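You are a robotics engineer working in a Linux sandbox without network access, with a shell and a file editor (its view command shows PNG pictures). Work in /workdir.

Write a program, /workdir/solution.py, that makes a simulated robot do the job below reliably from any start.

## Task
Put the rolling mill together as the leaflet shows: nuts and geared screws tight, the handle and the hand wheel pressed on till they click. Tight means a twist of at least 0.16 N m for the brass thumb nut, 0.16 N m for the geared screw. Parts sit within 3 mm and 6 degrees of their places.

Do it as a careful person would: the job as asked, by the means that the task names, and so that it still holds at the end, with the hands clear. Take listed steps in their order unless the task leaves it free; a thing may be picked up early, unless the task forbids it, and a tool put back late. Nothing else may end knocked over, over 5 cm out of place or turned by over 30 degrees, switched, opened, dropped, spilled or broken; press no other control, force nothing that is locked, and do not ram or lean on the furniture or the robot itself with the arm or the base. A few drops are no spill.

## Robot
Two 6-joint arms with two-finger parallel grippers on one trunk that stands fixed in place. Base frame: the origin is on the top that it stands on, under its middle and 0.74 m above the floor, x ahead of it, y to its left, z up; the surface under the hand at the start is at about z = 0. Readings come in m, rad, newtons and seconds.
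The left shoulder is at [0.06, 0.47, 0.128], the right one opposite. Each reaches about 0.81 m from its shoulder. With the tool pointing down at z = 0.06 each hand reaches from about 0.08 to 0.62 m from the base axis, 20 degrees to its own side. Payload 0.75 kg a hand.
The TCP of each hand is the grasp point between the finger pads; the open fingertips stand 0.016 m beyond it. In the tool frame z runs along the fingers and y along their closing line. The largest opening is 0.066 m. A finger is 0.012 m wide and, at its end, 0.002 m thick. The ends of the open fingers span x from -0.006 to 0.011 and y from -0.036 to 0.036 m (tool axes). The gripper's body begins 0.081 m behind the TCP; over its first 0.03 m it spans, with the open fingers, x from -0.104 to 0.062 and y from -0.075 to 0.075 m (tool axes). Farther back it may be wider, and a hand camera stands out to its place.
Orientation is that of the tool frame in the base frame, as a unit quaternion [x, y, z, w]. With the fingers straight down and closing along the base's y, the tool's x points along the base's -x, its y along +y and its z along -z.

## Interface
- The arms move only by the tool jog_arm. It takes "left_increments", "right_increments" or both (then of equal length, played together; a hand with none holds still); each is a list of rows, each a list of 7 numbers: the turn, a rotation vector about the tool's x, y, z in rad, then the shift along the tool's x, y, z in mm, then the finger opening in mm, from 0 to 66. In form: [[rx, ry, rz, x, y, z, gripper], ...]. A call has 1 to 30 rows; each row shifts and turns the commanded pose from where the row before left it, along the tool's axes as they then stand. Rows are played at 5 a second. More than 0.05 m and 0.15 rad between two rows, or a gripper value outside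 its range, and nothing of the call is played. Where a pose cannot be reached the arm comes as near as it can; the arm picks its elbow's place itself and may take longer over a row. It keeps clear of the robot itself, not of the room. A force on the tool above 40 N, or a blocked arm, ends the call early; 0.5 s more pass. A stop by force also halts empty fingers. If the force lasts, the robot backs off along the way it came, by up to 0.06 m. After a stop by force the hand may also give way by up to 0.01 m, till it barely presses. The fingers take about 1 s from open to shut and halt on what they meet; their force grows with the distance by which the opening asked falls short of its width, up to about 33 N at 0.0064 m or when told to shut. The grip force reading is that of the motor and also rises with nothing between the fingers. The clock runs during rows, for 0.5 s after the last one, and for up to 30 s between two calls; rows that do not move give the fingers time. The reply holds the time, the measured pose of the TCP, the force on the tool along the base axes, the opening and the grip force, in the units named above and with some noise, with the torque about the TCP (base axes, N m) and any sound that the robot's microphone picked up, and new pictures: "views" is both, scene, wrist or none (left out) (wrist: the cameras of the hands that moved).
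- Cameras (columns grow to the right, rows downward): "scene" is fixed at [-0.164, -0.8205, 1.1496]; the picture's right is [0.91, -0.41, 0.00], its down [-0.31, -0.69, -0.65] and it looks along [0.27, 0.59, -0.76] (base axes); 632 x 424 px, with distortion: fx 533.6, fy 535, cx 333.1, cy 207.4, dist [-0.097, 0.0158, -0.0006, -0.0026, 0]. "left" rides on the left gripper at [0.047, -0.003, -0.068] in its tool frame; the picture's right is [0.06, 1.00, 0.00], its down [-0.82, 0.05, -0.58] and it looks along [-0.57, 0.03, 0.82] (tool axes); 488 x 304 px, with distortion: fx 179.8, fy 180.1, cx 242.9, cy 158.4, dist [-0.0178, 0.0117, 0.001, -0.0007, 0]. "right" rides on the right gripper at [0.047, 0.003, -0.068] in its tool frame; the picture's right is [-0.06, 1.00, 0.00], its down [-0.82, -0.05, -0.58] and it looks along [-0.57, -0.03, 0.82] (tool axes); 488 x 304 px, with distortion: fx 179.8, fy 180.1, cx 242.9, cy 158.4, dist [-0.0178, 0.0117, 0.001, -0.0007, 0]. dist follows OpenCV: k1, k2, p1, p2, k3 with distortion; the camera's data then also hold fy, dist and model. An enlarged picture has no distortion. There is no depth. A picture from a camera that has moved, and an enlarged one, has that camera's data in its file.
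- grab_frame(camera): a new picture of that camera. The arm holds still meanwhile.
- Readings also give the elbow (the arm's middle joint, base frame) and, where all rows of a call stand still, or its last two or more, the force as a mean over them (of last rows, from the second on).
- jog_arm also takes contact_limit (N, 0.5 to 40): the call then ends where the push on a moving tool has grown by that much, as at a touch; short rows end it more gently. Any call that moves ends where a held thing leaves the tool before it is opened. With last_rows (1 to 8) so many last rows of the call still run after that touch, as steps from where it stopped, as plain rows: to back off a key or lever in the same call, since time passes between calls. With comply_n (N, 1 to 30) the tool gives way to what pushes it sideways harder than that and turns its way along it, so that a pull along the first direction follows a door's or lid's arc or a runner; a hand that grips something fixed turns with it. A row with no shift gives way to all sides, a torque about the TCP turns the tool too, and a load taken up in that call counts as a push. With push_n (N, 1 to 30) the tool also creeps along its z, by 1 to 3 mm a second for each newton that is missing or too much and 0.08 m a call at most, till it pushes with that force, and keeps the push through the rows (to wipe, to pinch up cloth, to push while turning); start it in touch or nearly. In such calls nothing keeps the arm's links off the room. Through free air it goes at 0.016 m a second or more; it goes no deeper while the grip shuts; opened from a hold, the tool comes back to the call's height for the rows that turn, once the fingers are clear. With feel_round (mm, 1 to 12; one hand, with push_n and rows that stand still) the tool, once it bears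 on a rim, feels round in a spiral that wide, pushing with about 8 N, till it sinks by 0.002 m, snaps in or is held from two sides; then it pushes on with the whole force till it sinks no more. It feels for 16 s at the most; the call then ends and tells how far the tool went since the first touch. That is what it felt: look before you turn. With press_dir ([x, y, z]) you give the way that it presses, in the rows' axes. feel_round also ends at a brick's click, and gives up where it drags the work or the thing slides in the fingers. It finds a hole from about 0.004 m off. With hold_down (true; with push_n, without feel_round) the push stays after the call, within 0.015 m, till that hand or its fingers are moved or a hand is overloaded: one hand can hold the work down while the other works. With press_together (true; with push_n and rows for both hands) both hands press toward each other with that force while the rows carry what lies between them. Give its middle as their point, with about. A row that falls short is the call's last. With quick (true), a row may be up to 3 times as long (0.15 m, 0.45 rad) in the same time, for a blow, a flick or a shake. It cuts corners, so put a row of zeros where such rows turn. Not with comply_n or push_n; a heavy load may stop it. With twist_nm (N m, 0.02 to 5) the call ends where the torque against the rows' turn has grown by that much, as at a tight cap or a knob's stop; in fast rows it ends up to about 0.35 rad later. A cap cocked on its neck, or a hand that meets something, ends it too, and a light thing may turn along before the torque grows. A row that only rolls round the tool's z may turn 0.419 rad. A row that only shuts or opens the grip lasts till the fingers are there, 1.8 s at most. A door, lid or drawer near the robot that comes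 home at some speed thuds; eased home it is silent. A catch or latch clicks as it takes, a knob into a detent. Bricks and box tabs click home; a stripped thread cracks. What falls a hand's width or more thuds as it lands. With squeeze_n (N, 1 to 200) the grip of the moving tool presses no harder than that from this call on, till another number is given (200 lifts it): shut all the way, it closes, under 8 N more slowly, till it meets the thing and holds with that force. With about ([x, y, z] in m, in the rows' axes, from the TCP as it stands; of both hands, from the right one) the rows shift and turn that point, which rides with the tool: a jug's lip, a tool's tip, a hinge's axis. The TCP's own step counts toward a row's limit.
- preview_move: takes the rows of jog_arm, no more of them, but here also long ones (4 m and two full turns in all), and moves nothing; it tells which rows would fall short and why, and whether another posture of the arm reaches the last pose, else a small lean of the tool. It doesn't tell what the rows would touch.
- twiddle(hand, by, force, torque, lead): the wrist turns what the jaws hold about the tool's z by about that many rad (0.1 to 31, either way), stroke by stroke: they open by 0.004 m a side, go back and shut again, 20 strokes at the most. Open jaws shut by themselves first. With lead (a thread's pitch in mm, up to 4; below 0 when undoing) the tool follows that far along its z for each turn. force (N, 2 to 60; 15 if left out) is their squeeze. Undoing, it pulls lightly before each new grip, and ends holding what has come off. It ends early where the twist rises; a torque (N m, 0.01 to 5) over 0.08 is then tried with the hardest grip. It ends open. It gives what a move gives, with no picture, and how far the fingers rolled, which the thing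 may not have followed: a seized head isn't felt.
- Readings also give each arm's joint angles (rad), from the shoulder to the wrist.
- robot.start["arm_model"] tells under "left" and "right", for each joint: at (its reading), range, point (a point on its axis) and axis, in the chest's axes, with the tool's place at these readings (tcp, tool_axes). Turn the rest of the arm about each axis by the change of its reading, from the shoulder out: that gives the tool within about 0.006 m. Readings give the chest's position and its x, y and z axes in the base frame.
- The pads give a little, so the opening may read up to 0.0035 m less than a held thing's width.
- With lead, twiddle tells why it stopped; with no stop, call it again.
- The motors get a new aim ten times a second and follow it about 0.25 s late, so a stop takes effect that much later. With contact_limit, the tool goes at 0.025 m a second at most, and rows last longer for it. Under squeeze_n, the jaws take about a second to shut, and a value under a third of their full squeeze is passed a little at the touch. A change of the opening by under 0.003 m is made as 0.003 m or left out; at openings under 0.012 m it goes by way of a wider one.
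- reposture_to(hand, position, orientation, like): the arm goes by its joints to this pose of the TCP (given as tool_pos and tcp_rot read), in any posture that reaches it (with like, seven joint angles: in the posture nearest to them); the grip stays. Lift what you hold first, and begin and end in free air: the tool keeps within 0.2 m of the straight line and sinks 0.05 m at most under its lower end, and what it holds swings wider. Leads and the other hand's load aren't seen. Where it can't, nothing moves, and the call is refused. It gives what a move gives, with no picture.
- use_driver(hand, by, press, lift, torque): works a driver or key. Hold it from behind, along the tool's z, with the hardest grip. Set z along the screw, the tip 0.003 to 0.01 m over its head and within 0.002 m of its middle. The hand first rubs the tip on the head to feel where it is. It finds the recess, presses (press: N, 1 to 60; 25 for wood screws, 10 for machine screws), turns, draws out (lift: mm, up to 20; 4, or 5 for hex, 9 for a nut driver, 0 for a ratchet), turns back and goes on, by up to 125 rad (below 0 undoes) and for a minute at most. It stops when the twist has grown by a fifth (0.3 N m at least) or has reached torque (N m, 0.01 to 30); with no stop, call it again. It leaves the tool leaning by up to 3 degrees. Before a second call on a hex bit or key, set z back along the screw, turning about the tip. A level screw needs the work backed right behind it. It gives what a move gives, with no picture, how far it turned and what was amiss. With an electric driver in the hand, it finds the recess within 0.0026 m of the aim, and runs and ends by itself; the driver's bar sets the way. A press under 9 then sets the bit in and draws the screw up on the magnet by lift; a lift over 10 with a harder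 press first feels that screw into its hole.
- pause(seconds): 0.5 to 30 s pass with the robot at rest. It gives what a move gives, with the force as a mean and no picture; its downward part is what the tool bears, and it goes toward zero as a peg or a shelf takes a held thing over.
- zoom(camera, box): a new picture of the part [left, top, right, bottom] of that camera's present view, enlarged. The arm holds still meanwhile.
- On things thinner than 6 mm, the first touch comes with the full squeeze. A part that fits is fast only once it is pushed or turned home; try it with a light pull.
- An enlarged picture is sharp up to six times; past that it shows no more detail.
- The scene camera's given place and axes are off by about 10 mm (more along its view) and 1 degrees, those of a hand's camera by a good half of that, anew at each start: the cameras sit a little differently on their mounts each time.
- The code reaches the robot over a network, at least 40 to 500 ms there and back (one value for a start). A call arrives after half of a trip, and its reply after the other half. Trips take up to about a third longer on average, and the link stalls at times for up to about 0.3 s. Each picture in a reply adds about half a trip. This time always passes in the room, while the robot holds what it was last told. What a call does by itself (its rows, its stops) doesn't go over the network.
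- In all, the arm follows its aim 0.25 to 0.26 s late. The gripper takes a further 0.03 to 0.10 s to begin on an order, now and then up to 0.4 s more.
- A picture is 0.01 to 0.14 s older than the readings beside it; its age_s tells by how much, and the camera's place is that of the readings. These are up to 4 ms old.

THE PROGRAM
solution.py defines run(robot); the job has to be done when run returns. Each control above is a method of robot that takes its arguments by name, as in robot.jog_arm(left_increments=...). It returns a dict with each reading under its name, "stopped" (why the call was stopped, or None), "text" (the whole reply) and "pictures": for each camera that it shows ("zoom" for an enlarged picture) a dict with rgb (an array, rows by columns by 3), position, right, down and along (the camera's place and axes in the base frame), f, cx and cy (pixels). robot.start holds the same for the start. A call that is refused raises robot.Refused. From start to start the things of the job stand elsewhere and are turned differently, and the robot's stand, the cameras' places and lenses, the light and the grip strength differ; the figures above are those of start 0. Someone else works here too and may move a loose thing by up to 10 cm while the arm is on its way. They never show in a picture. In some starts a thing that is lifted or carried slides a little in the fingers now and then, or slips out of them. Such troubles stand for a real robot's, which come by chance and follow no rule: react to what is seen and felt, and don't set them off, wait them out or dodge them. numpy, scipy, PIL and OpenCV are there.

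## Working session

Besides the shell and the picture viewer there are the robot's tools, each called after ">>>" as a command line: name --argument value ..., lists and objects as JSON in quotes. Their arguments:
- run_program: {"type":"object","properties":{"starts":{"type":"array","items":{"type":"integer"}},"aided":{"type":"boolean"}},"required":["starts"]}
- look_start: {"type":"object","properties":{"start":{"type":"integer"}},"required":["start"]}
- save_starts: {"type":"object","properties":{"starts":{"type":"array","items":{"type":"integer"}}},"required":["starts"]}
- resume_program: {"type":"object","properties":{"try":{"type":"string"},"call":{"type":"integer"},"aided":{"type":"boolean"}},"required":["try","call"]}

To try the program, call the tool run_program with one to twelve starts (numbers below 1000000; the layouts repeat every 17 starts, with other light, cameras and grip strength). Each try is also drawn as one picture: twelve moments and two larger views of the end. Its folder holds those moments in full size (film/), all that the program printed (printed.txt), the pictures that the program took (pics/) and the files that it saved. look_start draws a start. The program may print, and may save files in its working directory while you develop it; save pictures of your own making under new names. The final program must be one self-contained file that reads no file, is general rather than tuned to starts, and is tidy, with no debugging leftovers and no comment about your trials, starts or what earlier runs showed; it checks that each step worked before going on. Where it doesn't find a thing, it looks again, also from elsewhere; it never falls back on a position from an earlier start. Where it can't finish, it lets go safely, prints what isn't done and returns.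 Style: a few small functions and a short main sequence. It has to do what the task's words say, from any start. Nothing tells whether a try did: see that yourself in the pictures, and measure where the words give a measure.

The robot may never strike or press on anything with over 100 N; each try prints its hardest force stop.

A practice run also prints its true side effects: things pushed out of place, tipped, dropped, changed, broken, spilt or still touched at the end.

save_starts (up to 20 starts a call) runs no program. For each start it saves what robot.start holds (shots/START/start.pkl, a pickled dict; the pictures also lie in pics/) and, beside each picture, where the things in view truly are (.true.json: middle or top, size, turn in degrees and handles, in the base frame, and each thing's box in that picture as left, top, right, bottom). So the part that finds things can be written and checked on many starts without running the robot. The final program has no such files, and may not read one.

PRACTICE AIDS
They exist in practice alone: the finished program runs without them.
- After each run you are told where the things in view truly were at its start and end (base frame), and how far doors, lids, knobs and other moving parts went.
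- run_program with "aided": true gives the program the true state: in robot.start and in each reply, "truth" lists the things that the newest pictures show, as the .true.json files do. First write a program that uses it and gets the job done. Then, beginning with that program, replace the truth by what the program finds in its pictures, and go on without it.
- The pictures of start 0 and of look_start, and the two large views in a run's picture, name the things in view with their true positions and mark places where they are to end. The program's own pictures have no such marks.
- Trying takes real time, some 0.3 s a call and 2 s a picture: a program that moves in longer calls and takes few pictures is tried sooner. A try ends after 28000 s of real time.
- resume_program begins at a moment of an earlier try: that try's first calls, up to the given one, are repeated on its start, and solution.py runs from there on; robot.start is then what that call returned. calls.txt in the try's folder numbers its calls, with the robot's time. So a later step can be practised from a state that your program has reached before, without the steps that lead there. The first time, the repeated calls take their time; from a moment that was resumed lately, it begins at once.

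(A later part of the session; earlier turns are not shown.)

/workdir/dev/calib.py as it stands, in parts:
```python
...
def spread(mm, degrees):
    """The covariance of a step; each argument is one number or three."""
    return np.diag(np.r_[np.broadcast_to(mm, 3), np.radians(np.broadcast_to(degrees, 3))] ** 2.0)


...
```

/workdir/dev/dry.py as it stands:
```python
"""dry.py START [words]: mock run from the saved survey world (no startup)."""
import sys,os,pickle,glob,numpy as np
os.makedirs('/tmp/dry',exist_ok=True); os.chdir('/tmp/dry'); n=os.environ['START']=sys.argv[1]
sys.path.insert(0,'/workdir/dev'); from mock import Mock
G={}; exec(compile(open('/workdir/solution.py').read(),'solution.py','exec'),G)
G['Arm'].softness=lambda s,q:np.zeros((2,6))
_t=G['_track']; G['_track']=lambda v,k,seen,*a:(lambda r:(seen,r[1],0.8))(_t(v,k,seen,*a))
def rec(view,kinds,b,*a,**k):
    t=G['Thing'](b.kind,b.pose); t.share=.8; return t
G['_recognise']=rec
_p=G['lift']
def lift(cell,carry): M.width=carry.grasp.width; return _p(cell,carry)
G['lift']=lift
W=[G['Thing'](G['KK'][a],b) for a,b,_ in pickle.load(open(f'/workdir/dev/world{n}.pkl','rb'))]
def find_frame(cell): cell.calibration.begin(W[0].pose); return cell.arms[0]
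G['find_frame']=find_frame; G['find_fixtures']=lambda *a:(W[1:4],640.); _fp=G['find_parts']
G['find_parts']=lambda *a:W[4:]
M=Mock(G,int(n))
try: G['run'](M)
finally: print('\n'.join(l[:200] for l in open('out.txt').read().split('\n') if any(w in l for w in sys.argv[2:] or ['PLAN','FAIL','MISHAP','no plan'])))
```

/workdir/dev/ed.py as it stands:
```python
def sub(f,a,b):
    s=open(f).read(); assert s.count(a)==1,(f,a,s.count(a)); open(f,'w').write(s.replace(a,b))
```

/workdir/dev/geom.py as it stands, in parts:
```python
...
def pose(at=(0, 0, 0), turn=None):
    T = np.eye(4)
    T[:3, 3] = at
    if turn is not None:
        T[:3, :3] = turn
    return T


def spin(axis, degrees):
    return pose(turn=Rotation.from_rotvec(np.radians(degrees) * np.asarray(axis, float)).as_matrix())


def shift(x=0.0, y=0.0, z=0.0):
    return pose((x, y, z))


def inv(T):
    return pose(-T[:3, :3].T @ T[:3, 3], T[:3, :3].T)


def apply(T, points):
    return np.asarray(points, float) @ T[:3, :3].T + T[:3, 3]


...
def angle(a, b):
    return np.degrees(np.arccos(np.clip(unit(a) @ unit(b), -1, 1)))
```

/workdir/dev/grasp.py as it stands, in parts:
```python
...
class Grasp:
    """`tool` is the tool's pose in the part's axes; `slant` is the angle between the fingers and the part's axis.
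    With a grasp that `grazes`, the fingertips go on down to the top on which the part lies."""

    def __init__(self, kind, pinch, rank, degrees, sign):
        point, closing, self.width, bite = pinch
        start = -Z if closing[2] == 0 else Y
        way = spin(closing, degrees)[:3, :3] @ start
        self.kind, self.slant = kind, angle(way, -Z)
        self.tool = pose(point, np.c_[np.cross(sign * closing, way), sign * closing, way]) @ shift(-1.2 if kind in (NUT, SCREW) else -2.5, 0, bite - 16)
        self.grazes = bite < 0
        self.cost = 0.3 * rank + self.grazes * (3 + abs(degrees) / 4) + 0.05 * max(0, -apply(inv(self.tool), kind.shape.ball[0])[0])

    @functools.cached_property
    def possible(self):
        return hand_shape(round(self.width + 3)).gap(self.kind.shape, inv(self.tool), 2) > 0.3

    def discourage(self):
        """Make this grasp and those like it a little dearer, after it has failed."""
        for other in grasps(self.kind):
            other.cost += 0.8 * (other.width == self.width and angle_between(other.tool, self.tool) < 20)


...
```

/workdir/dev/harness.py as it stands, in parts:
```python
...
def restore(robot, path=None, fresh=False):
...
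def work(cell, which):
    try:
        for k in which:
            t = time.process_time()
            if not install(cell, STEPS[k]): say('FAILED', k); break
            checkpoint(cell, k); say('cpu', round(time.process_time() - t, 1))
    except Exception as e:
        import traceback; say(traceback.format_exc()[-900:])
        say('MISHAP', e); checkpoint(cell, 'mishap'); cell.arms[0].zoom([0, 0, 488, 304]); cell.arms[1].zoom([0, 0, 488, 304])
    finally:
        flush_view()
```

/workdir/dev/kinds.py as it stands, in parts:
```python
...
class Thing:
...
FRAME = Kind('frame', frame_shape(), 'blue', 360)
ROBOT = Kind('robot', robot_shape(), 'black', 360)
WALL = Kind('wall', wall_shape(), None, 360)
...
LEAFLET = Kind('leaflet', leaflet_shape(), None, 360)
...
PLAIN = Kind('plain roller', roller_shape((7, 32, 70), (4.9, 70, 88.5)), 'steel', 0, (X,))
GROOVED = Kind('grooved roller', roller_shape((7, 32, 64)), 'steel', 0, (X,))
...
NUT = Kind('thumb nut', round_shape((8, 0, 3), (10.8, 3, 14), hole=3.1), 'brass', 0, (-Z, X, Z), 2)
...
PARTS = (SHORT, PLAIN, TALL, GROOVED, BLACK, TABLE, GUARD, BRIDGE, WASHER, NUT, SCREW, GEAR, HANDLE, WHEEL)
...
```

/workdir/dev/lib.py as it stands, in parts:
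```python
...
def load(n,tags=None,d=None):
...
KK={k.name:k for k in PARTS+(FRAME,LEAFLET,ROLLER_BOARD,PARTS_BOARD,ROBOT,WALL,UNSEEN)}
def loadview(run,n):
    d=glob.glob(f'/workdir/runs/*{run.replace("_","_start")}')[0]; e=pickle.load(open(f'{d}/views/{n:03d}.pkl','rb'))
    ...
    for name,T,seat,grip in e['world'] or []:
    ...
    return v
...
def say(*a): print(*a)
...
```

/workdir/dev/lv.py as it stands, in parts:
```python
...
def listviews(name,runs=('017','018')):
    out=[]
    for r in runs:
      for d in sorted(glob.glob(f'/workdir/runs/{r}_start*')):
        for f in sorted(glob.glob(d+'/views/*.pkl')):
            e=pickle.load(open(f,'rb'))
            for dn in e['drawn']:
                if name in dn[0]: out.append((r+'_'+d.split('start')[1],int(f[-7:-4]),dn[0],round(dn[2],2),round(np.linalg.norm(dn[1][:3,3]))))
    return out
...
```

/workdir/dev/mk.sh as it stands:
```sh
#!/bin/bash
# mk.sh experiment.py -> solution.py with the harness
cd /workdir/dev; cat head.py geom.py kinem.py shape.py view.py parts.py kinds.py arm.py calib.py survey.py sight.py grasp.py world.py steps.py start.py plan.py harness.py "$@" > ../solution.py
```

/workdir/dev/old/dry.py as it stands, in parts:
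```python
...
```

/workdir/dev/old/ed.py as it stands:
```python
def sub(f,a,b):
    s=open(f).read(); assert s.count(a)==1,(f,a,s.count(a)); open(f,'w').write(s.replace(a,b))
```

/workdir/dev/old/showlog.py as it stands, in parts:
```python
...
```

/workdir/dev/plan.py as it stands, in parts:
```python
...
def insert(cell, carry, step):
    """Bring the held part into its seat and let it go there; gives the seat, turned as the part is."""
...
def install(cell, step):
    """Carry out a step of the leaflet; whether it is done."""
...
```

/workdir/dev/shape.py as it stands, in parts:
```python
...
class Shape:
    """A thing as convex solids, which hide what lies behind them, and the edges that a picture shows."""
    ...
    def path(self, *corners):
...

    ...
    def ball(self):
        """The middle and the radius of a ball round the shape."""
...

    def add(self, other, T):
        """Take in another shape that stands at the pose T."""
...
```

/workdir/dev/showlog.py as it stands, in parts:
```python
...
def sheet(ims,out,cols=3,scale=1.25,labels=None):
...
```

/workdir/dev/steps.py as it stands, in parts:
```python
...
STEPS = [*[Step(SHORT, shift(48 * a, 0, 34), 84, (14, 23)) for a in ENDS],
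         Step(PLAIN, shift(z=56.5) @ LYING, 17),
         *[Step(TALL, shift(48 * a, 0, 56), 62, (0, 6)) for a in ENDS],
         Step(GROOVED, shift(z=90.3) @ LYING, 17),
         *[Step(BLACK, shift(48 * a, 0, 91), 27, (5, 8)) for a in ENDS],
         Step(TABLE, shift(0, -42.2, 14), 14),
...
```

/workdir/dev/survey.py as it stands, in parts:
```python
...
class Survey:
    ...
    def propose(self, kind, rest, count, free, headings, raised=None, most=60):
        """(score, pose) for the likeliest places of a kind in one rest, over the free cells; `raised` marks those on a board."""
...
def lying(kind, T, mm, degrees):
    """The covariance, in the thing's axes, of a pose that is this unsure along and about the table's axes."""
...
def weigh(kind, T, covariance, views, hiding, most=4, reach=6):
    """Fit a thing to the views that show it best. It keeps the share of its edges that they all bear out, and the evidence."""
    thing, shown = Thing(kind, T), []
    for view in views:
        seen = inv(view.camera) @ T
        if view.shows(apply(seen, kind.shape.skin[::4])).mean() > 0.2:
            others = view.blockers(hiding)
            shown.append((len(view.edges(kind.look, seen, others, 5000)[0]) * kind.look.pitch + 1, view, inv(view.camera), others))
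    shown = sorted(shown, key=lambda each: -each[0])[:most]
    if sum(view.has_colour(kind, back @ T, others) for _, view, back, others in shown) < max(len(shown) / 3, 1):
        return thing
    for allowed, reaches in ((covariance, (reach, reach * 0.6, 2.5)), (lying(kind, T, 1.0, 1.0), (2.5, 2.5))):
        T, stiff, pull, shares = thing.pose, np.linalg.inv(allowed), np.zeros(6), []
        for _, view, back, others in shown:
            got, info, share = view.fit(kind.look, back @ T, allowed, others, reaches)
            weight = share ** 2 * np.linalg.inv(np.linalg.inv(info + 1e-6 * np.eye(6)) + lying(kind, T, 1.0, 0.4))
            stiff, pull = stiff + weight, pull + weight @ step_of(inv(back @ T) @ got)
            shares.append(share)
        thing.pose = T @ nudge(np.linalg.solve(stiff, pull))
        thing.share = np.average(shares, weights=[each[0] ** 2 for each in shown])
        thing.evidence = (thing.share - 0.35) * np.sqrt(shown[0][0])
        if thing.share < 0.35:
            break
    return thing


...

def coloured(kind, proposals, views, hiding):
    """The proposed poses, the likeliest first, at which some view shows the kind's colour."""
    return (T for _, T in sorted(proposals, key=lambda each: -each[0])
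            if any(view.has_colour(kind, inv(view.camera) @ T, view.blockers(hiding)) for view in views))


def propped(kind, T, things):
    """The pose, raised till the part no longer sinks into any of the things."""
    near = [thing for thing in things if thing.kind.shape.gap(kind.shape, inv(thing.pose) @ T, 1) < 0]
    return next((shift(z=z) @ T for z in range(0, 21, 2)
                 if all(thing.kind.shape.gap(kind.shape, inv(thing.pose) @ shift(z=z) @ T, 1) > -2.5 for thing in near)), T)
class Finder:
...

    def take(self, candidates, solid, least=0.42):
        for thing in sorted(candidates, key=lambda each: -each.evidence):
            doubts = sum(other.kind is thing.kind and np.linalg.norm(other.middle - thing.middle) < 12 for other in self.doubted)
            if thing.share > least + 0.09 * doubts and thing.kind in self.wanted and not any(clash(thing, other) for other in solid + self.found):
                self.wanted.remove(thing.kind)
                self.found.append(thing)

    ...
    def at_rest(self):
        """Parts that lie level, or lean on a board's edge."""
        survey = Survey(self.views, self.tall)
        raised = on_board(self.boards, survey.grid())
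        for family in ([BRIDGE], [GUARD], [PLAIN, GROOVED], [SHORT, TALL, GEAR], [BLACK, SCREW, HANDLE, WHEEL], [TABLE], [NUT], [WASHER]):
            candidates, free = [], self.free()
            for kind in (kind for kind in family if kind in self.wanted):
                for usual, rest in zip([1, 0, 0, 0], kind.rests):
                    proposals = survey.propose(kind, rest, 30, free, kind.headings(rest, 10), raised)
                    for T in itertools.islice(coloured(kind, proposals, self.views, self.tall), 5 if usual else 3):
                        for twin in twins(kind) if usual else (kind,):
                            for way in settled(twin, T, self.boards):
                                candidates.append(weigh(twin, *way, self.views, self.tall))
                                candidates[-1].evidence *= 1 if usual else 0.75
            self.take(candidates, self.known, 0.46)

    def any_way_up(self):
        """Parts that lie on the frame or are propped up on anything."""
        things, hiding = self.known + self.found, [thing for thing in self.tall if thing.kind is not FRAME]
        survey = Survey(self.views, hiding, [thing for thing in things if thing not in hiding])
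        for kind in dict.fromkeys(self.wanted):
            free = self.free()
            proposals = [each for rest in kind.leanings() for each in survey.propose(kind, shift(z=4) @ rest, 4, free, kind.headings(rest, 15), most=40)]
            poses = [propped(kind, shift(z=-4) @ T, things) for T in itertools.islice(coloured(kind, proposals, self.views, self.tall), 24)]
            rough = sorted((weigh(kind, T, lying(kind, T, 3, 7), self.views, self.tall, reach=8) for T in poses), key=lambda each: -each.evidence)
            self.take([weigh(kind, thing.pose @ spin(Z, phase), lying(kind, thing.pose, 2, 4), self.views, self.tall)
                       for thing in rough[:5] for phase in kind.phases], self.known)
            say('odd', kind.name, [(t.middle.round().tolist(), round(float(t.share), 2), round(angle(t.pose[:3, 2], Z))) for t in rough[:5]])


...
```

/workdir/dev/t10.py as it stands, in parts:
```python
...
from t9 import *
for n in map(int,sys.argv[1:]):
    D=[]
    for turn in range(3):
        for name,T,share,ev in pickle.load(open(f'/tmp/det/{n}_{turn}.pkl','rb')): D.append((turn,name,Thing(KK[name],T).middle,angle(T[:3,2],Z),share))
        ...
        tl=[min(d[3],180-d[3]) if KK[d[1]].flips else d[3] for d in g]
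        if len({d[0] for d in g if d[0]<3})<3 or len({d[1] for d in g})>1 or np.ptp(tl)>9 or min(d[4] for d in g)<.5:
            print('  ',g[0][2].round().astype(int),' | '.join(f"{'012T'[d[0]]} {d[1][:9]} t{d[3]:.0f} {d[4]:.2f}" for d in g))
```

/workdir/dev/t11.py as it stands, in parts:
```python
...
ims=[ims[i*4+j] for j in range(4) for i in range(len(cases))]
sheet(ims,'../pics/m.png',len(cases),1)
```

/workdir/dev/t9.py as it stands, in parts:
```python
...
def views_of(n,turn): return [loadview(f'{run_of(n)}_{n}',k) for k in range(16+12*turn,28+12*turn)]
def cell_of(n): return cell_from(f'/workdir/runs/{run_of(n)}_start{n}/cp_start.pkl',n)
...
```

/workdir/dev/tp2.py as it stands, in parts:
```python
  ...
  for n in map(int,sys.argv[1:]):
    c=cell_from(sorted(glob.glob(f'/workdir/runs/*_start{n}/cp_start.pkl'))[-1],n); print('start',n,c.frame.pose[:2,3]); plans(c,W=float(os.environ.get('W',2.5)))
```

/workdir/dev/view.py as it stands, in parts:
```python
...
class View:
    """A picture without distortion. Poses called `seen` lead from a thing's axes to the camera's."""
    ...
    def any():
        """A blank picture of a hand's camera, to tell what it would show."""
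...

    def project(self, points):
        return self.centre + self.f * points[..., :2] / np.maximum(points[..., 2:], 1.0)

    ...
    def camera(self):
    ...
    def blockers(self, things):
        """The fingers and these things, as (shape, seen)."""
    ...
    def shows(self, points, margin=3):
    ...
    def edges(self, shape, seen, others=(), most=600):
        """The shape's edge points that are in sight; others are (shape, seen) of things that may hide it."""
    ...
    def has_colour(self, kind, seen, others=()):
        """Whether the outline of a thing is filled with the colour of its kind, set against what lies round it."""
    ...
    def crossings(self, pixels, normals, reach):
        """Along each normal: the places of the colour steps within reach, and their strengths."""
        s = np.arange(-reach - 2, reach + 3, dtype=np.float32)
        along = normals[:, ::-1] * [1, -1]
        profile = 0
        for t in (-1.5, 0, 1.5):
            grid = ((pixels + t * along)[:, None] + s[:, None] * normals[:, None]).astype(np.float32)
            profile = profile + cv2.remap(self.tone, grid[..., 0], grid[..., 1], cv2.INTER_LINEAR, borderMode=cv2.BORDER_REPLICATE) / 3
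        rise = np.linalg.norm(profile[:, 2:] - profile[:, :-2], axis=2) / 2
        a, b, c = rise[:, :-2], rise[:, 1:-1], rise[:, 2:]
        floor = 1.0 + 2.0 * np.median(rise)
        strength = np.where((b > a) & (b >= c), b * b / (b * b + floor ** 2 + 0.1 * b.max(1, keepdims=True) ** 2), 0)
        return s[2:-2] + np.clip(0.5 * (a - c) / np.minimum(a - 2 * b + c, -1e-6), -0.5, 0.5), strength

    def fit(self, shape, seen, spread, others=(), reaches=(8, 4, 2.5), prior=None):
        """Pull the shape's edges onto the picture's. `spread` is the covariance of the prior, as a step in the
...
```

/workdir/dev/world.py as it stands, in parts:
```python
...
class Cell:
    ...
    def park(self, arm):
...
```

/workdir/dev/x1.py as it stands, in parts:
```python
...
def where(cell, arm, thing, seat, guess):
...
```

```bash
cd /workdir/dev; cat > /tmp/e6.py <<'EOF'
import sys; sys.path.insert(0,'/workdir/dev')
from ed import sub
sub('survey.py','''def coloured(kind, proposals, views, hiding):
    """The proposed poses, the likeliest first, at which some view shows the kind's colour."""
    return (T for _, T in sorted(proposals, key=lambda each: -each[0])
            if any(view.has_colour(kind, inv(view.camera) @ T, view.blockers(hiding)) for view in views))
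''','''def coloured(kind, proposals, views, hiding):
    """The proposed poses, the likeliest first and twenty at most for one spot, at which the views show the kind's colour."""
    spots, sights = np.zeros((0, 2)), [(view, inv(view.camera), view.blockers(hiding)) for view in views]
    for _, T in sorted(proposals, key=lambda each: -each[0]):
        middle = apply(T, kind.shape.ball[0])[:2]
        if (np.linalg.norm(spots - middle, axis=1) < 20).sum() < 20:
            spots = np.vstack([spots, middle])
            if sum(view.has_colour(kind, back @ T, others) for view, back, others in sights) > (len(views) > 4):
                yield T
''')
sub('survey.py',"survey.propose(kind, shift(z=4) @ rest, 4, free","survey.propose(kind, shift(z=4) @ rest, 12, free")
sub('survey.py',"self.views, self.tall), 24)]","self.views, self.tall), 100)]")
EOF
python /tmp/e6.py; cat > /tmp/n.py <<'EOF'
from t9 import *
from showlog import sheet
ims=[]
for n,p,kind in ((10,(447,53,0),NUT),(6,(442,100,0),NUT)):
    c=cell_of(n); V=views_of(n,1)+views_of(n,2); T=shift(*p)
    for v in V:
        seen=inv(v.camera)@T
        if v.shows(apply(seen,kind.shape.ball[0])):
            o=v.blockers([c.frame]); got,info,sh=v.fit(kind.look,seen,lying(kind,T,(3,3,.8),(1,1,6)),o,(6,3.6,2.5)); P=v.edges(kind.look,got,o)[0]
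            print(n,v.arm.side,len(P),round(sh,2),(v.camera@got)[:3,3].round(1))
            u=v.project(apply(seen,kind.shape.ball[0])); M=np.array([[5,0,110-5*u[0]],[0,5,110-5*u[1]]]); im=cv2.warpAffine(v.rgb,M,(220,220),flags=cv2.INTER_CUBIC)
            for q in v.project(apply(got,P)): cv2.circle(im,tuple((M@np.r_[q,1]).astype(int)),1,(0,255,0),-1)
            cv2.putText(im,f'{sh:.2f}',(2,12),0,.5,(255,0,255)); ims.append(im)
sheet(ims,'../pics/m.png',6,1)
EOF
python - < /tmp/n.py
```

```text
10 1 147 0.84 [444.9  51.5   0.1]
10 1 0 0.0 [447.  53.   0.]
10 -1 146 0.3 [446.4  54.1   0.1]
10 -1 146 0.18 [446.9  52.   -0. ]
10 -1 0 0.0 [447.  53.  -0.]
10 1 145 0.86 [445.1  52.5   0. ]
10 1 145 0.73 [445.6  51.9   0. ]
10 -1 146 0.32 [447.8  52.7   0. ]
6 1 146 0.82 [441.5  98.6   0.1]
6 1 0 0.0 [442. 100.   0.]
6 -1 151 0.14 [443.8 100.4   0. ]
6 -1 70 0.52 [446.5 100.1   0.2]
6 -1 0 0.0 [442. 100.  -0.]
6 1 147 0.84 [442.9  99.9   0.2]
6 1 147 0.49 [442.5  98.8   0. ]
6 1 149 0.72 [439.9 100.    0.1]
6 -1 155 0.23 [443.1  99.7  -0. ]
```

View /workdir/pics/m.png

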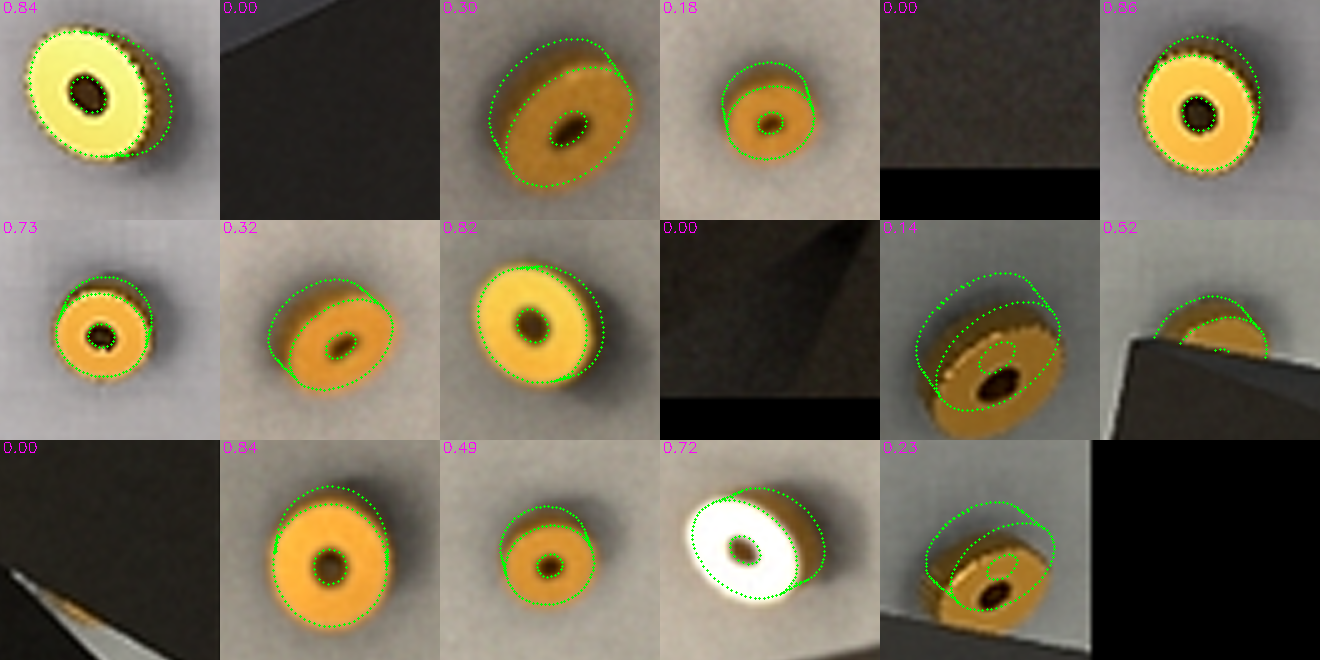

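```bash
cd /workdir/dev; for n in 1 2 3 5 6 8 10 11 12; do echo -n "$n: "; grep -hE "(left|right) frame" ../runs/020_start$n/out.txt | awk '{printf "%s%s ", substr($4,1,1), $6}'; echo; done
cat > /tmp/n2.py <<'EOF'
from t9 import *
import view as _
EOF
cat > /tmp/n2.py <<'EOF'
from t9 import *
rng=np.random.default_rng(0)
def mk(mode):
    def crossings(self, pixels, normals, reach):
        s = np.arange(-reach - 2, reach + 3, dtype=np.float32)
        along = normals[:, ::-1] * [1, -1]
        profile = 0
        for t in (-1.5, 0, 1.5):
            grid = ((pixels + t * along)[:, None] + s[:, None] * normals[:, None]).astype(np.float32)
            profile = profile + cv2.remap(self.tone, grid[..., 0], grid[..., 1], cv2.INTER_LINEAR, borderMode=cv2.BORDER_REPLICATE) / 3
        rise = np.linalg.norm(profile[:, 2:] - profile[:, :-2], axis=2) / 2
        a, b, c = rise[:, :-2], rise[:, 1:-1], rise[:, 2:]
        if not hasattr(self,'grain'): self.grain=np.median(np.linalg.norm(self.tone[2::3,::3]-self.tone[:-2:3,::3],axis=2))/2
        floor = 1.0 + [2.0 * np.median(rise), 2.8*np.percentile(rise,25), 2*min(np.median(rise),2.5*self.grain), 2*np.sqrt(np.median(rise)*self.grain), 1.2*np.median(rise)+self.grain][mode]
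        strength = np.where((b > a) & (b >= c), b * b / (b * b + floor ** 2 + 0.1 * b.max(1, keepdims=True) ** 2), 0)
        return s[2:-2] + np.clip(0.5 * (a - c) / np.minimum(a - 2 * b + c, -1e-6), -0.5, 0.5), strength
    return crossings
R={}
for n in (1,3,6,10,11,12):
    c=cell_of(n); V=views_of(n,0); tall=[t for t in c.things if t.kind in (FRAME,LEAFLET,ROBOT,WALL)]
    for name,T,s,e in pickle.load(open(f'/tmp/det/{n}_0.pkl','rb')):
        k=KK[name]
        for v in V:
            seen=inv(v.camera)@T; o=v.blockers(tall)
            if not v.shows(apply(seen,k.shape.skin)).all() or len(v.edges(k.look,seen,o)[0])<.8*len(v.edges(k.look,seen)[0]): continue
            a=rng.uniform(0,6.28); W=shift(11*np.cos(a),11*np.sin(a))@pose(T[:3,3])@spin(Z,rng.uniform(30,150))@pose(-T[:3,3])@T
            row=[]
            for m in range(5):
                View.crossings=mk(m); row.append([v.fit(k.look,inv(v.camera)@P,lying(k,P,(3,3,.8),(1,1,6)),o,(6,3.6,2.5))[2] for P in (T,W)])
            R.setdefault((n,v.arm.side),[]).append(row)
for key,r in R.items(): r=np.array(r); print(key,len(r),' | '.join(f'{np.percentile(r[:,m,0],15):.2f} {np.median(r[:,m,0]):.2f} / {np.median(r[:,m,1]):.2f} {np.percentile(r[:,m,1],90):.2f}' for m in range(5)))
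r=np.concatenate(list(R.values())); print('auc',[(r[:,m,0][:,None]>r[:,m,1]).mean().round(4) for m in range(5)])
EOF
python - < /tmp/n2.py
```

```text
1: l0.77 l0.69 l0.73 l0.64 l0.78 r0.8 r0.73 r0.8 r0.78 r0.78 
2: l0.79 l0.77 l0.77 l0.74 l0.76 r0.79 r0.8 r0.73 r0.77 r0.84 
3: l0.83 l0.76 l0.75 l0.77 l0.77 r0.65 r0.63 r0.65 r0.6 r0.68 
5: l0.74 l0.67 l0.65 l0.73 l0.66 r0.85 r0.72 r0.85 r0.77 r0.81 
6: l0.68 l0.75 l0.68 l0.68 l0.67 r0.77 r0.71 r0.77 r0.76 r0.76 
8: l0.81 l0.75 l0.77 l0.78 l0.87 r0.85 r0.8 r0.78 r0.86 r0.74 
10: l0.84 l0.76 l0.82 l0.8 l0.83 r0.69 r0.6 r0.61 r0.64 r0.62 
11: l0.8 l0.73 l0.72 l0.77 l0.77 r0.69 r0.62 r0.68 r0.64 r0.71 
12: l0.8 l0.69 l0.7 l0.78 l0.68 r0.67 r0.69 r0.65 r0.63 r0.72 
(1, -1) 21 0.73 0.82 / 0.24 0.36 | 0.78 0.88 / 0.28 0.41 | 0.80 0.91 / 0.24 0.46 | 0.80 0.90 / 0.27 0.48 | 0.77 0.88 / 0.25 0.42
(1, 1) 16 0.54 0.71 / 0.24 0.29 | 0.66 0.81 / 0.28 0.31 | 0.75 0.87 / 0.27 0.35 | 0.75 0.88 / 0.28 0.34 | 0.67 0.82 / 0.27 0.31
(3, -1) 24 0.60 0.70 / 0.19 0.36 | 0.69 0.85 / 0.23 0.43 | 0.77 0.90 / 0.24 0.47 | 0.78 0.90 / 0.25 0.46 | 0.72 0.83 / 0.22 0.42
(3, 1) 13 0.59 0.73 / 0.22 0.34 | 0.65 0.81 / 0.28 0.38 | 0.71 0.82 / 0.22 0.36 | 0.71 0.83 / 0.24 0.38 | 0.64 0.80 / 0.22 0.36
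(6, -1) 20 0.37 0.78 / 0.26 0.39 | 0.41 0.83 / 0.30 0.41 | 0.45 0.85 / 0.27 0.43 | 0.47 0.85 / 0.29 0.42 | 0.40 0.82 / 0.27 0.39
(6, 1) 16 0.45 0.62 / 0.19 0.31 | 0.53 0.76 / 0.25 0.34 | 0.51 0.80 / 0.23 0.34 | 0.53 0.80 / 0.26 0.34 | 0.51 0.72 / 0.23 0.34
(10, 1) 18 0.65 0.78 / 0.24 0.33 | 0.77 0.85 / 0.30 0.39 | 0.82 0.88 / 0.28 0.43 | 0.83 0.88 / 0.31 0.43 | 0.76 0.84 / 0.27 0.38
(10, -1) 19 0.61 0.73 / 0.23 0.32 | 0.69 0.89 / 0.27 0.38 | 0.74 0.91 / 0.23 0.39 | 0.75 0.91 / 0.28 0.40 | 0.70 0.90 / 0.24 0.36
(11, -1) 19 0.65 0.74 / 0.23 0.35 | 0.74 0.88 / 0.25 0.40 | 0.77 0.89 / 0.24 0.46 | 0.77 0.91 / 0.25 0.47 | 0.73 0.87 / 0.24 0.41
(11, 1) 17 0.59 0.69 / 0.21 0.31 | 0.68 0.81 / 0.27 0.32 | 0.75 0.86 / 0.26 0.38 | 0.76 0.85 / 0.28 0.38 | 0.71 0.83 / 0.25 0.32
(12, -1) 20 0.59 0.73 / 0.21 0.28 | 0.68 0.85 / 0.26 0.32 | 0.76 0.90 / 0.23 0.39 | 0.77 0.90 / 0.25 0.38 | 0.70 0.86 / 0.24 0.33
(12, 1) 16 0.58 0.73 / 0.19 0.30 | 0.67 0.78 / 0.20 0.31 | 0.71 0.82 / 0.21 0.30 | 0.71 0.82 / 0.23 0.31 | 0.67 0.81 / 0.21 0.29
auc [np.float64(0.9945), np.float64(0.9942), np.float64(0.9936), np.float64(0.9928), np.float64(0.9946)]
```

```bash
cd /workdir/dev; sed -n '1,/return crossings/p' /tmp/n2.py > /tmp/n3.py; cat >> /tmp/n3.py <<'EOF'
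R={}
for d in sorted(glob.glob('/workdir/runs/01[789]_start*')+glob.glob('/workdir/runs/020_start[079]')):
    run=os.path.basename(d).replace('_start','_')
    for f in sorted(glob.glob(d+'/views/*.pkl'))[::2]:
        v=loadview(run,int(f[-7:-4]))
        if not v.drawn: continue
        name,seen,share=max(v.drawn,key=lambda e:e[2]); name=name.replace('? ','')
        if name=='mill':
            shape=Shape(2.).add(FRAME.shape,np.eye(4)); [shape.add(t.kind.rough,t.seat) for t in v.things if t.seat is not None]
            o=v.blockers([])+[(t.kind.shape,inv(v.arm.mount)@t.grip) for t in v.things if t.grip is not None]
        else: shape=KK[name].look; o=v.blockers([t for t in v.things if (t.seat is not None or t.kind is FRAME) and np.linalg.norm(t.pose[:3,3]-(v.camera@seen)[:3,3])>3])
        a=rng.uniform(0,6.28); W=shift(9*np.cos(a),9*np.sin(a))@seen; row=[]
        for m in (0,2,4):
            View.crossings=mk(m); row.append([v.fit(shape,P,spread(1.5,1.5),o,(10,6,4,2.5))[2] for P in (seen,W)])
        R.setdefault(name,[]).append(row)
for key,r in R.items(): r=np.array(r); print(f'{key:15s}{len(r):3d}',' | '.join(f'{np.percentile(r[:,m,0],10):.2f} {np.median(r[:,m,0]):.2f} / {np.median(r[:,m,1]):.2f} {np.percentile(r[:,m,1],90):.2f}' for m in range(3)))
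EOF
python - < /tmp/n3.py
```

```text
short bearing   33 0.84 0.92 / 0.25 0.36 | 0.90 0.95 / 0.25 0.36 | 0.88 0.94 / 0.24 0.36
frame           12 0.63 0.69 / 0.24 0.28 | 0.64 0.70 / 0.24 0.28 | 0.65 0.70 / 0.25 0.28
plain roller    10 0.56 0.63 / 0.25 0.31 | 0.69 0.73 / 0.25 0.31 | 0.65 0.71 / 0.27 0.33
mill            86 0.39 0.69 / 0.24 0.37 | 0.43 0.76 / 0.24 0.37 | 0.41 0.74 / 0.25 0.37
tall bearing    20 0.85 0.94 / 0.28 0.38 | 0.92 0.96 / 0.28 0.38 | 0.90 0.95 / 0.27 0.38
grooved roller   9 0.59 0.71 / 0.31 0.35 | 0.75 0.79 / 0.36 0.38 | 0.70 0.77 / 0.36 0.37
pressure block  22 0.81 0.89 / 0.26 0.48 | 0.83 0.90 / 0.26 0.48 | 0.84 0.90 / 0.23 0.48
feed table      13 0.73 0.79 / 0.22 0.32 | 0.77 0.83 / 0.22 0.32 | 0.76 0.82 / 0.21 0.31
gear guard       5 0.69 0.74 / 0.24 0.34 | 0.76 0.81 / 0.24 0.34 | 0.73 0.79 / 0.25 0.35
bridge          26 0.84 0.89 / 0.31 0.46 | 0.90 0.94 / 0.31 0.47 | 0.87 0.92 / 0.31 0.48
washer          23 0.69 0.86 / 0.21 0.29 | 0.81 0.90 / 0.21 0.29 | 0.77 0.89 / 0.22 0.28
hand wheel       3 0.35 0.52 / 0.21 0.42 | 0.35 0.52 / 0.21 0.42 | 0.35 0.52 / 0.20 0.43
geared screw    23 0.19 0.35 / 0.14 0.21 | 0.19 0.37 / 0.14 0.21 | 0.22 0.34 / 0.13 0.20
brass gear       9 0.60 0.78 / 0.16 0.27 | 0.67 0.85 / 0.16 0.27 | 0.65 0.82 / 0.17 0.28
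handle          21 0.33 0.87 / 0.26 0.39 | 0.33 0.91 / 0.26 0.40 | 0.33 0.90 / 0.26 0.39
thumb nut       26 0.54 0.64 / 0.26 0.31 | 0.68 0.74 / 0.26 0.31 | 0.65 0.70 / 0.25 0.33
```

```bash
cd /workdir/dev; cat > /tmp/e7.py <<'EOF'
import sys; sys.path.insert(0,'/workdir/dev')
from ed import sub
sub('view.py',"floor = 1.0 + 2.0 * np.median(rise)","floor = 1.0 + 2.0 * min(np.median(rise), 2.5 * self.grain)")
sub('view.py','''    def project(self''','''    @functools.cached_property
    def grain(self):
        """How much the tone rises from pixel to pixel where the picture shows nothing."""
        return np.median(np.linalg.norm(self.tone[2::3, ::3] - self.tone[:-2:3, ::3], axis=2)) / 2

    def project(self''')
sub('survey.py',"weights=[each[0] ** 2 for each in shown])","weights=[each[0] ** 2 * (share + 0.01) for each, share in zip(shown, shares)])")
sub('survey.py',"(thing.share - 0.35) * np.sqrt(shown[0][0])\n        if thing.share < 0.35:","(thing.share - 0.42) * np.sqrt(shown[0][0])\n        if thing.share < 0.42:")
sub('survey.py',"def take(self, candidates, solid, least=0.42):","def take(self, candidates, solid, least=0.52):")
sub('survey.py',"self.take(candidates, self.known, 0.46)","self.take(candidates, self.known, 0.58)")
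sub('t10.py',"for turn in range(3):","for turn in TURNS:")
sub('t10.py',"for n in map(int","TURNS=[int(c) for c in os.environ.get('T','012')]\nfor n in map(int")
sub('t10.py',"if d[0]<3})<3 or","if d[0]<3})<len(TURNS) or")
sub('t10.py',"for d in g)<.5:","for d in g)<.66:")
EOF
python /tmp/e7.py; export OMP_NUM_THREADS=1 OPENBLAS_NUM_THREADS=1; (python t9.py 5:0 12:0 3:0 1:0 2:0 > /tmp/a.txt 2>&1 & python t9.py 11:0 8:0 10:0 6:0 > /tmp/b.txt 2>&1; wait); cat /tmp/a.txt /tmp/b.txt; T=0 python t10.py 1 2 3 5 6 8 10 11 12
```

```text
odd feed table [([229.0, -379.0, 26.0], 0.75, 67), ([226.0, -374.0, 31.0], 0.54, 70), ([227.0, -371.0, 25.0], 0.54, 63), ([226.0, -372.0, 30.0], 0.53, 71), ([217.0, -342.0, 28.0], 0.52, 89)]
5 0 125 20
odd geared screw [([285.0, -67.0, 21.0], 0.67, 47), ([286.0, -37.0, 46.0], 0.44, 133), ([280.0, -84.0, 23.0], 0.43, 83), ([234.0, -338.0, 29.0], 0.42, 95), ([282.0, -67.0, 24.0], 0.42, 32)]
12 0 106 20
3 0 68 20
1 0 77 20
2 0 51 20
11 0 84 20
odd brass gear [([449.0, -122.0, 22.0], 0.8, 13), ([448.0, -126.0, 11.0], 0.75, 172), ([451.0, -123.0, 17.0], 0.66, 5), ([451.0, -125.0, 13.0], 0.62, 149), ([443.0, -123.0, 24.0], 0.58, 29)]
8 0 114 20
10 0 65 20
odd pressure block [([280.0, 437.0, 24.0], 0.54, 82), ([276.0, 435.0, 30.0], 0.53, 89), ([253.0, 436.0, 35.0], 0.48, 81), ([274.0, 436.0, 26.0], 0.48, 83), ([279.0, 436.0, 29.0], 0.48, 83)]
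6 0 113 19
start 1
start 2
   [388 320  31] 0 plain rol t90 0.65 | T plain rol t90 1.00
start 3
   [377 287  32] 0 plain rol t91 0.65 | T plain rol t90 1.00
start 5
   [ 258 -408   15] 0 brass gea t0 0.61 | T brass gea t0 1.00
start 6
   [384 300  32] 0 plain rol t90 0.65 | T plain rol t90 1.00
   [ 35 139   9] T pressure  t0 1.00
start 8
start 10
start 11
   [403 480   9] 0 pressure  t0 0.62 | T pressure  t21 1.00
start 12
   [381 303  32] 0 plain rol t90 0.64 | T plain rol t90 1.00
```

```bash
cd /workdir/dev; cat > /tmp/e8.py <<'EOF'
import sys; sys.path.insert(0,'/workdir/dev')
from ed import sub
sub('survey.py','''    def any_way_up(self):''','''    def tilted(self, thing):
        """A part that fits only roughly, or the same one leaning a little if that fits much better."""
        kind, middle, others = thing.kind, pose(thing.middle), [other for other in self.known + self.found if other is not thing]
        if thing.share > 0.75 or kind in (PLAIN, GROOVED):
            return thing
        poses = [middle @ spin(spin(Z, way)[:3, 0], 16) @ inv(middle) @ thing.pose for way in range(0, 360, 45)]
        poses = [propped(kind, shift(z=-apply(T, kind.shape.points)[:, 2].min()) @ T, others) for T in poses]
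        best = self.fitted(kind, poses, 2)[0]
        say('tilted', kind.name, thing.middle.round(), round(thing.share, 2), round(best.share, 2), round(angle(best.pose[:3, 2], Z)))
        return best if best.share > thing.share + 0.09 else thing

    def fitted(self, kind, poses, count):
        """Parts fitted from the best few of these rough poses, the best first."""
        rough = sorted((weigh(kind, T, lying(kind, T, 3, 7), self.views, self.tall, reach=8) for T in poses), key=lambda each: -each.evidence)
        return sorted((weigh(kind, thing.pose @ spin(Z, phase), lying(kind, thing.pose, 2, 4), self.views, self.tall)
                       for thing in rough[:count] for phase in kind.phases), key=lambda each: -each.evidence)

    def any_way_up(self):''')
sub('survey.py','''            rough = sorted((weigh(kind, T, lying(kind, T, 3, 7), self.views, self.tall, reach=8) for T in poses), key=lambda each: -each.evidence)
            self.take([weigh(kind, thing.pose @ spin(Z, phase), lying(kind, thing.pose, 2, 4), self.views, self.tall)
                       for thing in rough[:5] for phase in kind.phases], self.known)
''','''            rough = self.fitted(kind, poses, 5)
            self.take(rough, self.known, 0.56)
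''')
sub('survey.py',"            self.take(candidates, self.known, 0.58)\n","            self.take(candidates, self.known, 0.58)\n        self.found = [self.tilted(thing) for thing in self.found]\n")
sub('tp2.py',"; print('start',n","\n    if os.path.exists(f'/tmp/det/{n}_0.pkl'): c.things=[t for t in c.things if t.kind not in PARTS]+[Thing(KK[d[0]],d[1]) for d in pickle.load(open(f'/tmp/det/{n}_0.pkl','rb'))]\n    print('start',n")
EOF
python /tmp/e8.py; export OMP_NUM_THREADS=1 OPENBLAS_NUM_THREADS=1; (python t9.py 11:0 5:0 > /tmp/a.txt 2>&1 & W=3 python tp2.py 12 3 8 1 2 > /tmp/b.txt 2>&1; wait); cat /tmp/a.txt /tmp/b.txt
```

```text
tilted brass gear [ 370. -298.   24.] 0.72 0.72 1
tilted pressure block [403. 480.   9.] 0.62 0.87 18
11 0 83 20
tilted geared screw [ 345. -219.   39.] 0.74 0.65 1
tilted brass gear [ 258. -408.   15.] 0.61 0.61 2
odd feed table [([229.0, -379.0, 26.0], 0.78, 67), ([227.0, -376.0, 31.0], 0.63, 69), ([226.0, -373.0, 29.0], 0.56, 70), ([228.0, -371.0, 24.0], 0.55, 64), ([217.0, -342.0, 28.0], 0.49, 89)]
5 0 93 20
start 12 [289.71  44.09]
  15 geared screw    [285. -67.  21.] | r c3.9 w47 tilt 16/60 open 63/63 drop 10 2.0s
  18 handle          [ 333. -297.   18.] | r c6.8 w17 tilt 15/75 open 33/33 drop 2 0.8s
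start 3 [306.15  41.24]
  3 tall bearing    [388. 466.  15.] | l c4.7 w44 tilt 45/45 open 60/60 drop 0 to [140. 255.  18.] | l c0.8 w29 tilt 0/0 open 45/45 drop 0 2.3s
start 8 [299.83   3.85]
  8 feed table      [ 121. -333.   33.] | r c4.2 w54 tilt 38/38 open 66/66 drop 0 1.2s
  18 handle          [ 488. -415.   13.] | r c8.7 w17 tilt 11/83 open 33/33 drop 2 0.6s
start 1 [300.58  29.79]
  18 handle          [ 145. -192.    9.] | r c6.9 w17 tilt 15/75 open 33/33 drop 2 0.6s
start 2 [291.98  33.38]
  18 handle          [ 540. -223.    8.] | r c7.1 w17 tilt 15/75 open 33/33 drop 2 0.6s
```

```bash
cd /workdir/dev; cat > x4.py <<'EOF'


def run(robot):
    cell = restore(robot)
    work(cell, range(20))
    for arm in cell.arms: cell.park(arm)
    say('END', cell.arms[0].bumps, cell.arms[1].bumps)
EOF
python - <<'EOF'
import sys; sys.path.insert(0,'/workdir/dev')
from ed import sub
sub('harness.py',"if not install(cell, STEPS[k]): say('FAILED', k); break","n = sum(t.seat is not None for t in cell.things); say('STEP', k)\n            if not install(cell, STEPS[k]):\n                say('FAILED', k)\n                if n == sum(t.seat is not None for t in cell.things): break")
sub('harness.py',"t = time.process_time()","t0 = time.process_time()")
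sub('harness.py',"time.process_time() - t,","time.process_time() - t0,")
sub('dry.py',"G['find_parts']=lambda *a:W[4:]","G['find_parts']=lambda *a:W[4:] if len(a[1])>19 else []")
EOF
./mk.sh x4.py; time python dry.py 0 FAIL MISHAP 'no plan' END Error Trace 'File' STEP | tail -30
```

```text
[82 0s v38] STEP 0
[106 0s v47] STEP 1
[145 0s v60] STEP 2
[167 0s v69] STEP 3
[189 0s v78] STEP 4
[212 0s v87] STEP 5
[235 0s v96] STEP 6
[257 0s v105] STEP 7
[279 0s v114] STEP 8
[304 0s v123] STEP 9
[327 0s v132] STEP 10
[348 0s v139] STEP 11
[369 0s v146] STEP 12
[389 0s v153] STEP 13
[857 0s v169] FAILED 13
[857 0s v169] STEP 14
[1325 0s v185] FAILED 14
[1325 0s v185] STEP 15
[1792 0s v201] FAILED 15
[1792 0s v201] STEP 16
[2260 0s v217] FAILED 16
[2260 0s v217] STEP 17
[2281 0s v224] STEP 18
[2349 0s v240] FAILED 18
[2349 0s v240] STEP 19
[2376 0s v247] FAILED 19
[2378 0s v247] END 0 0
real	1m12.581s
user	1m30.550s
sys	0m0.628s
```

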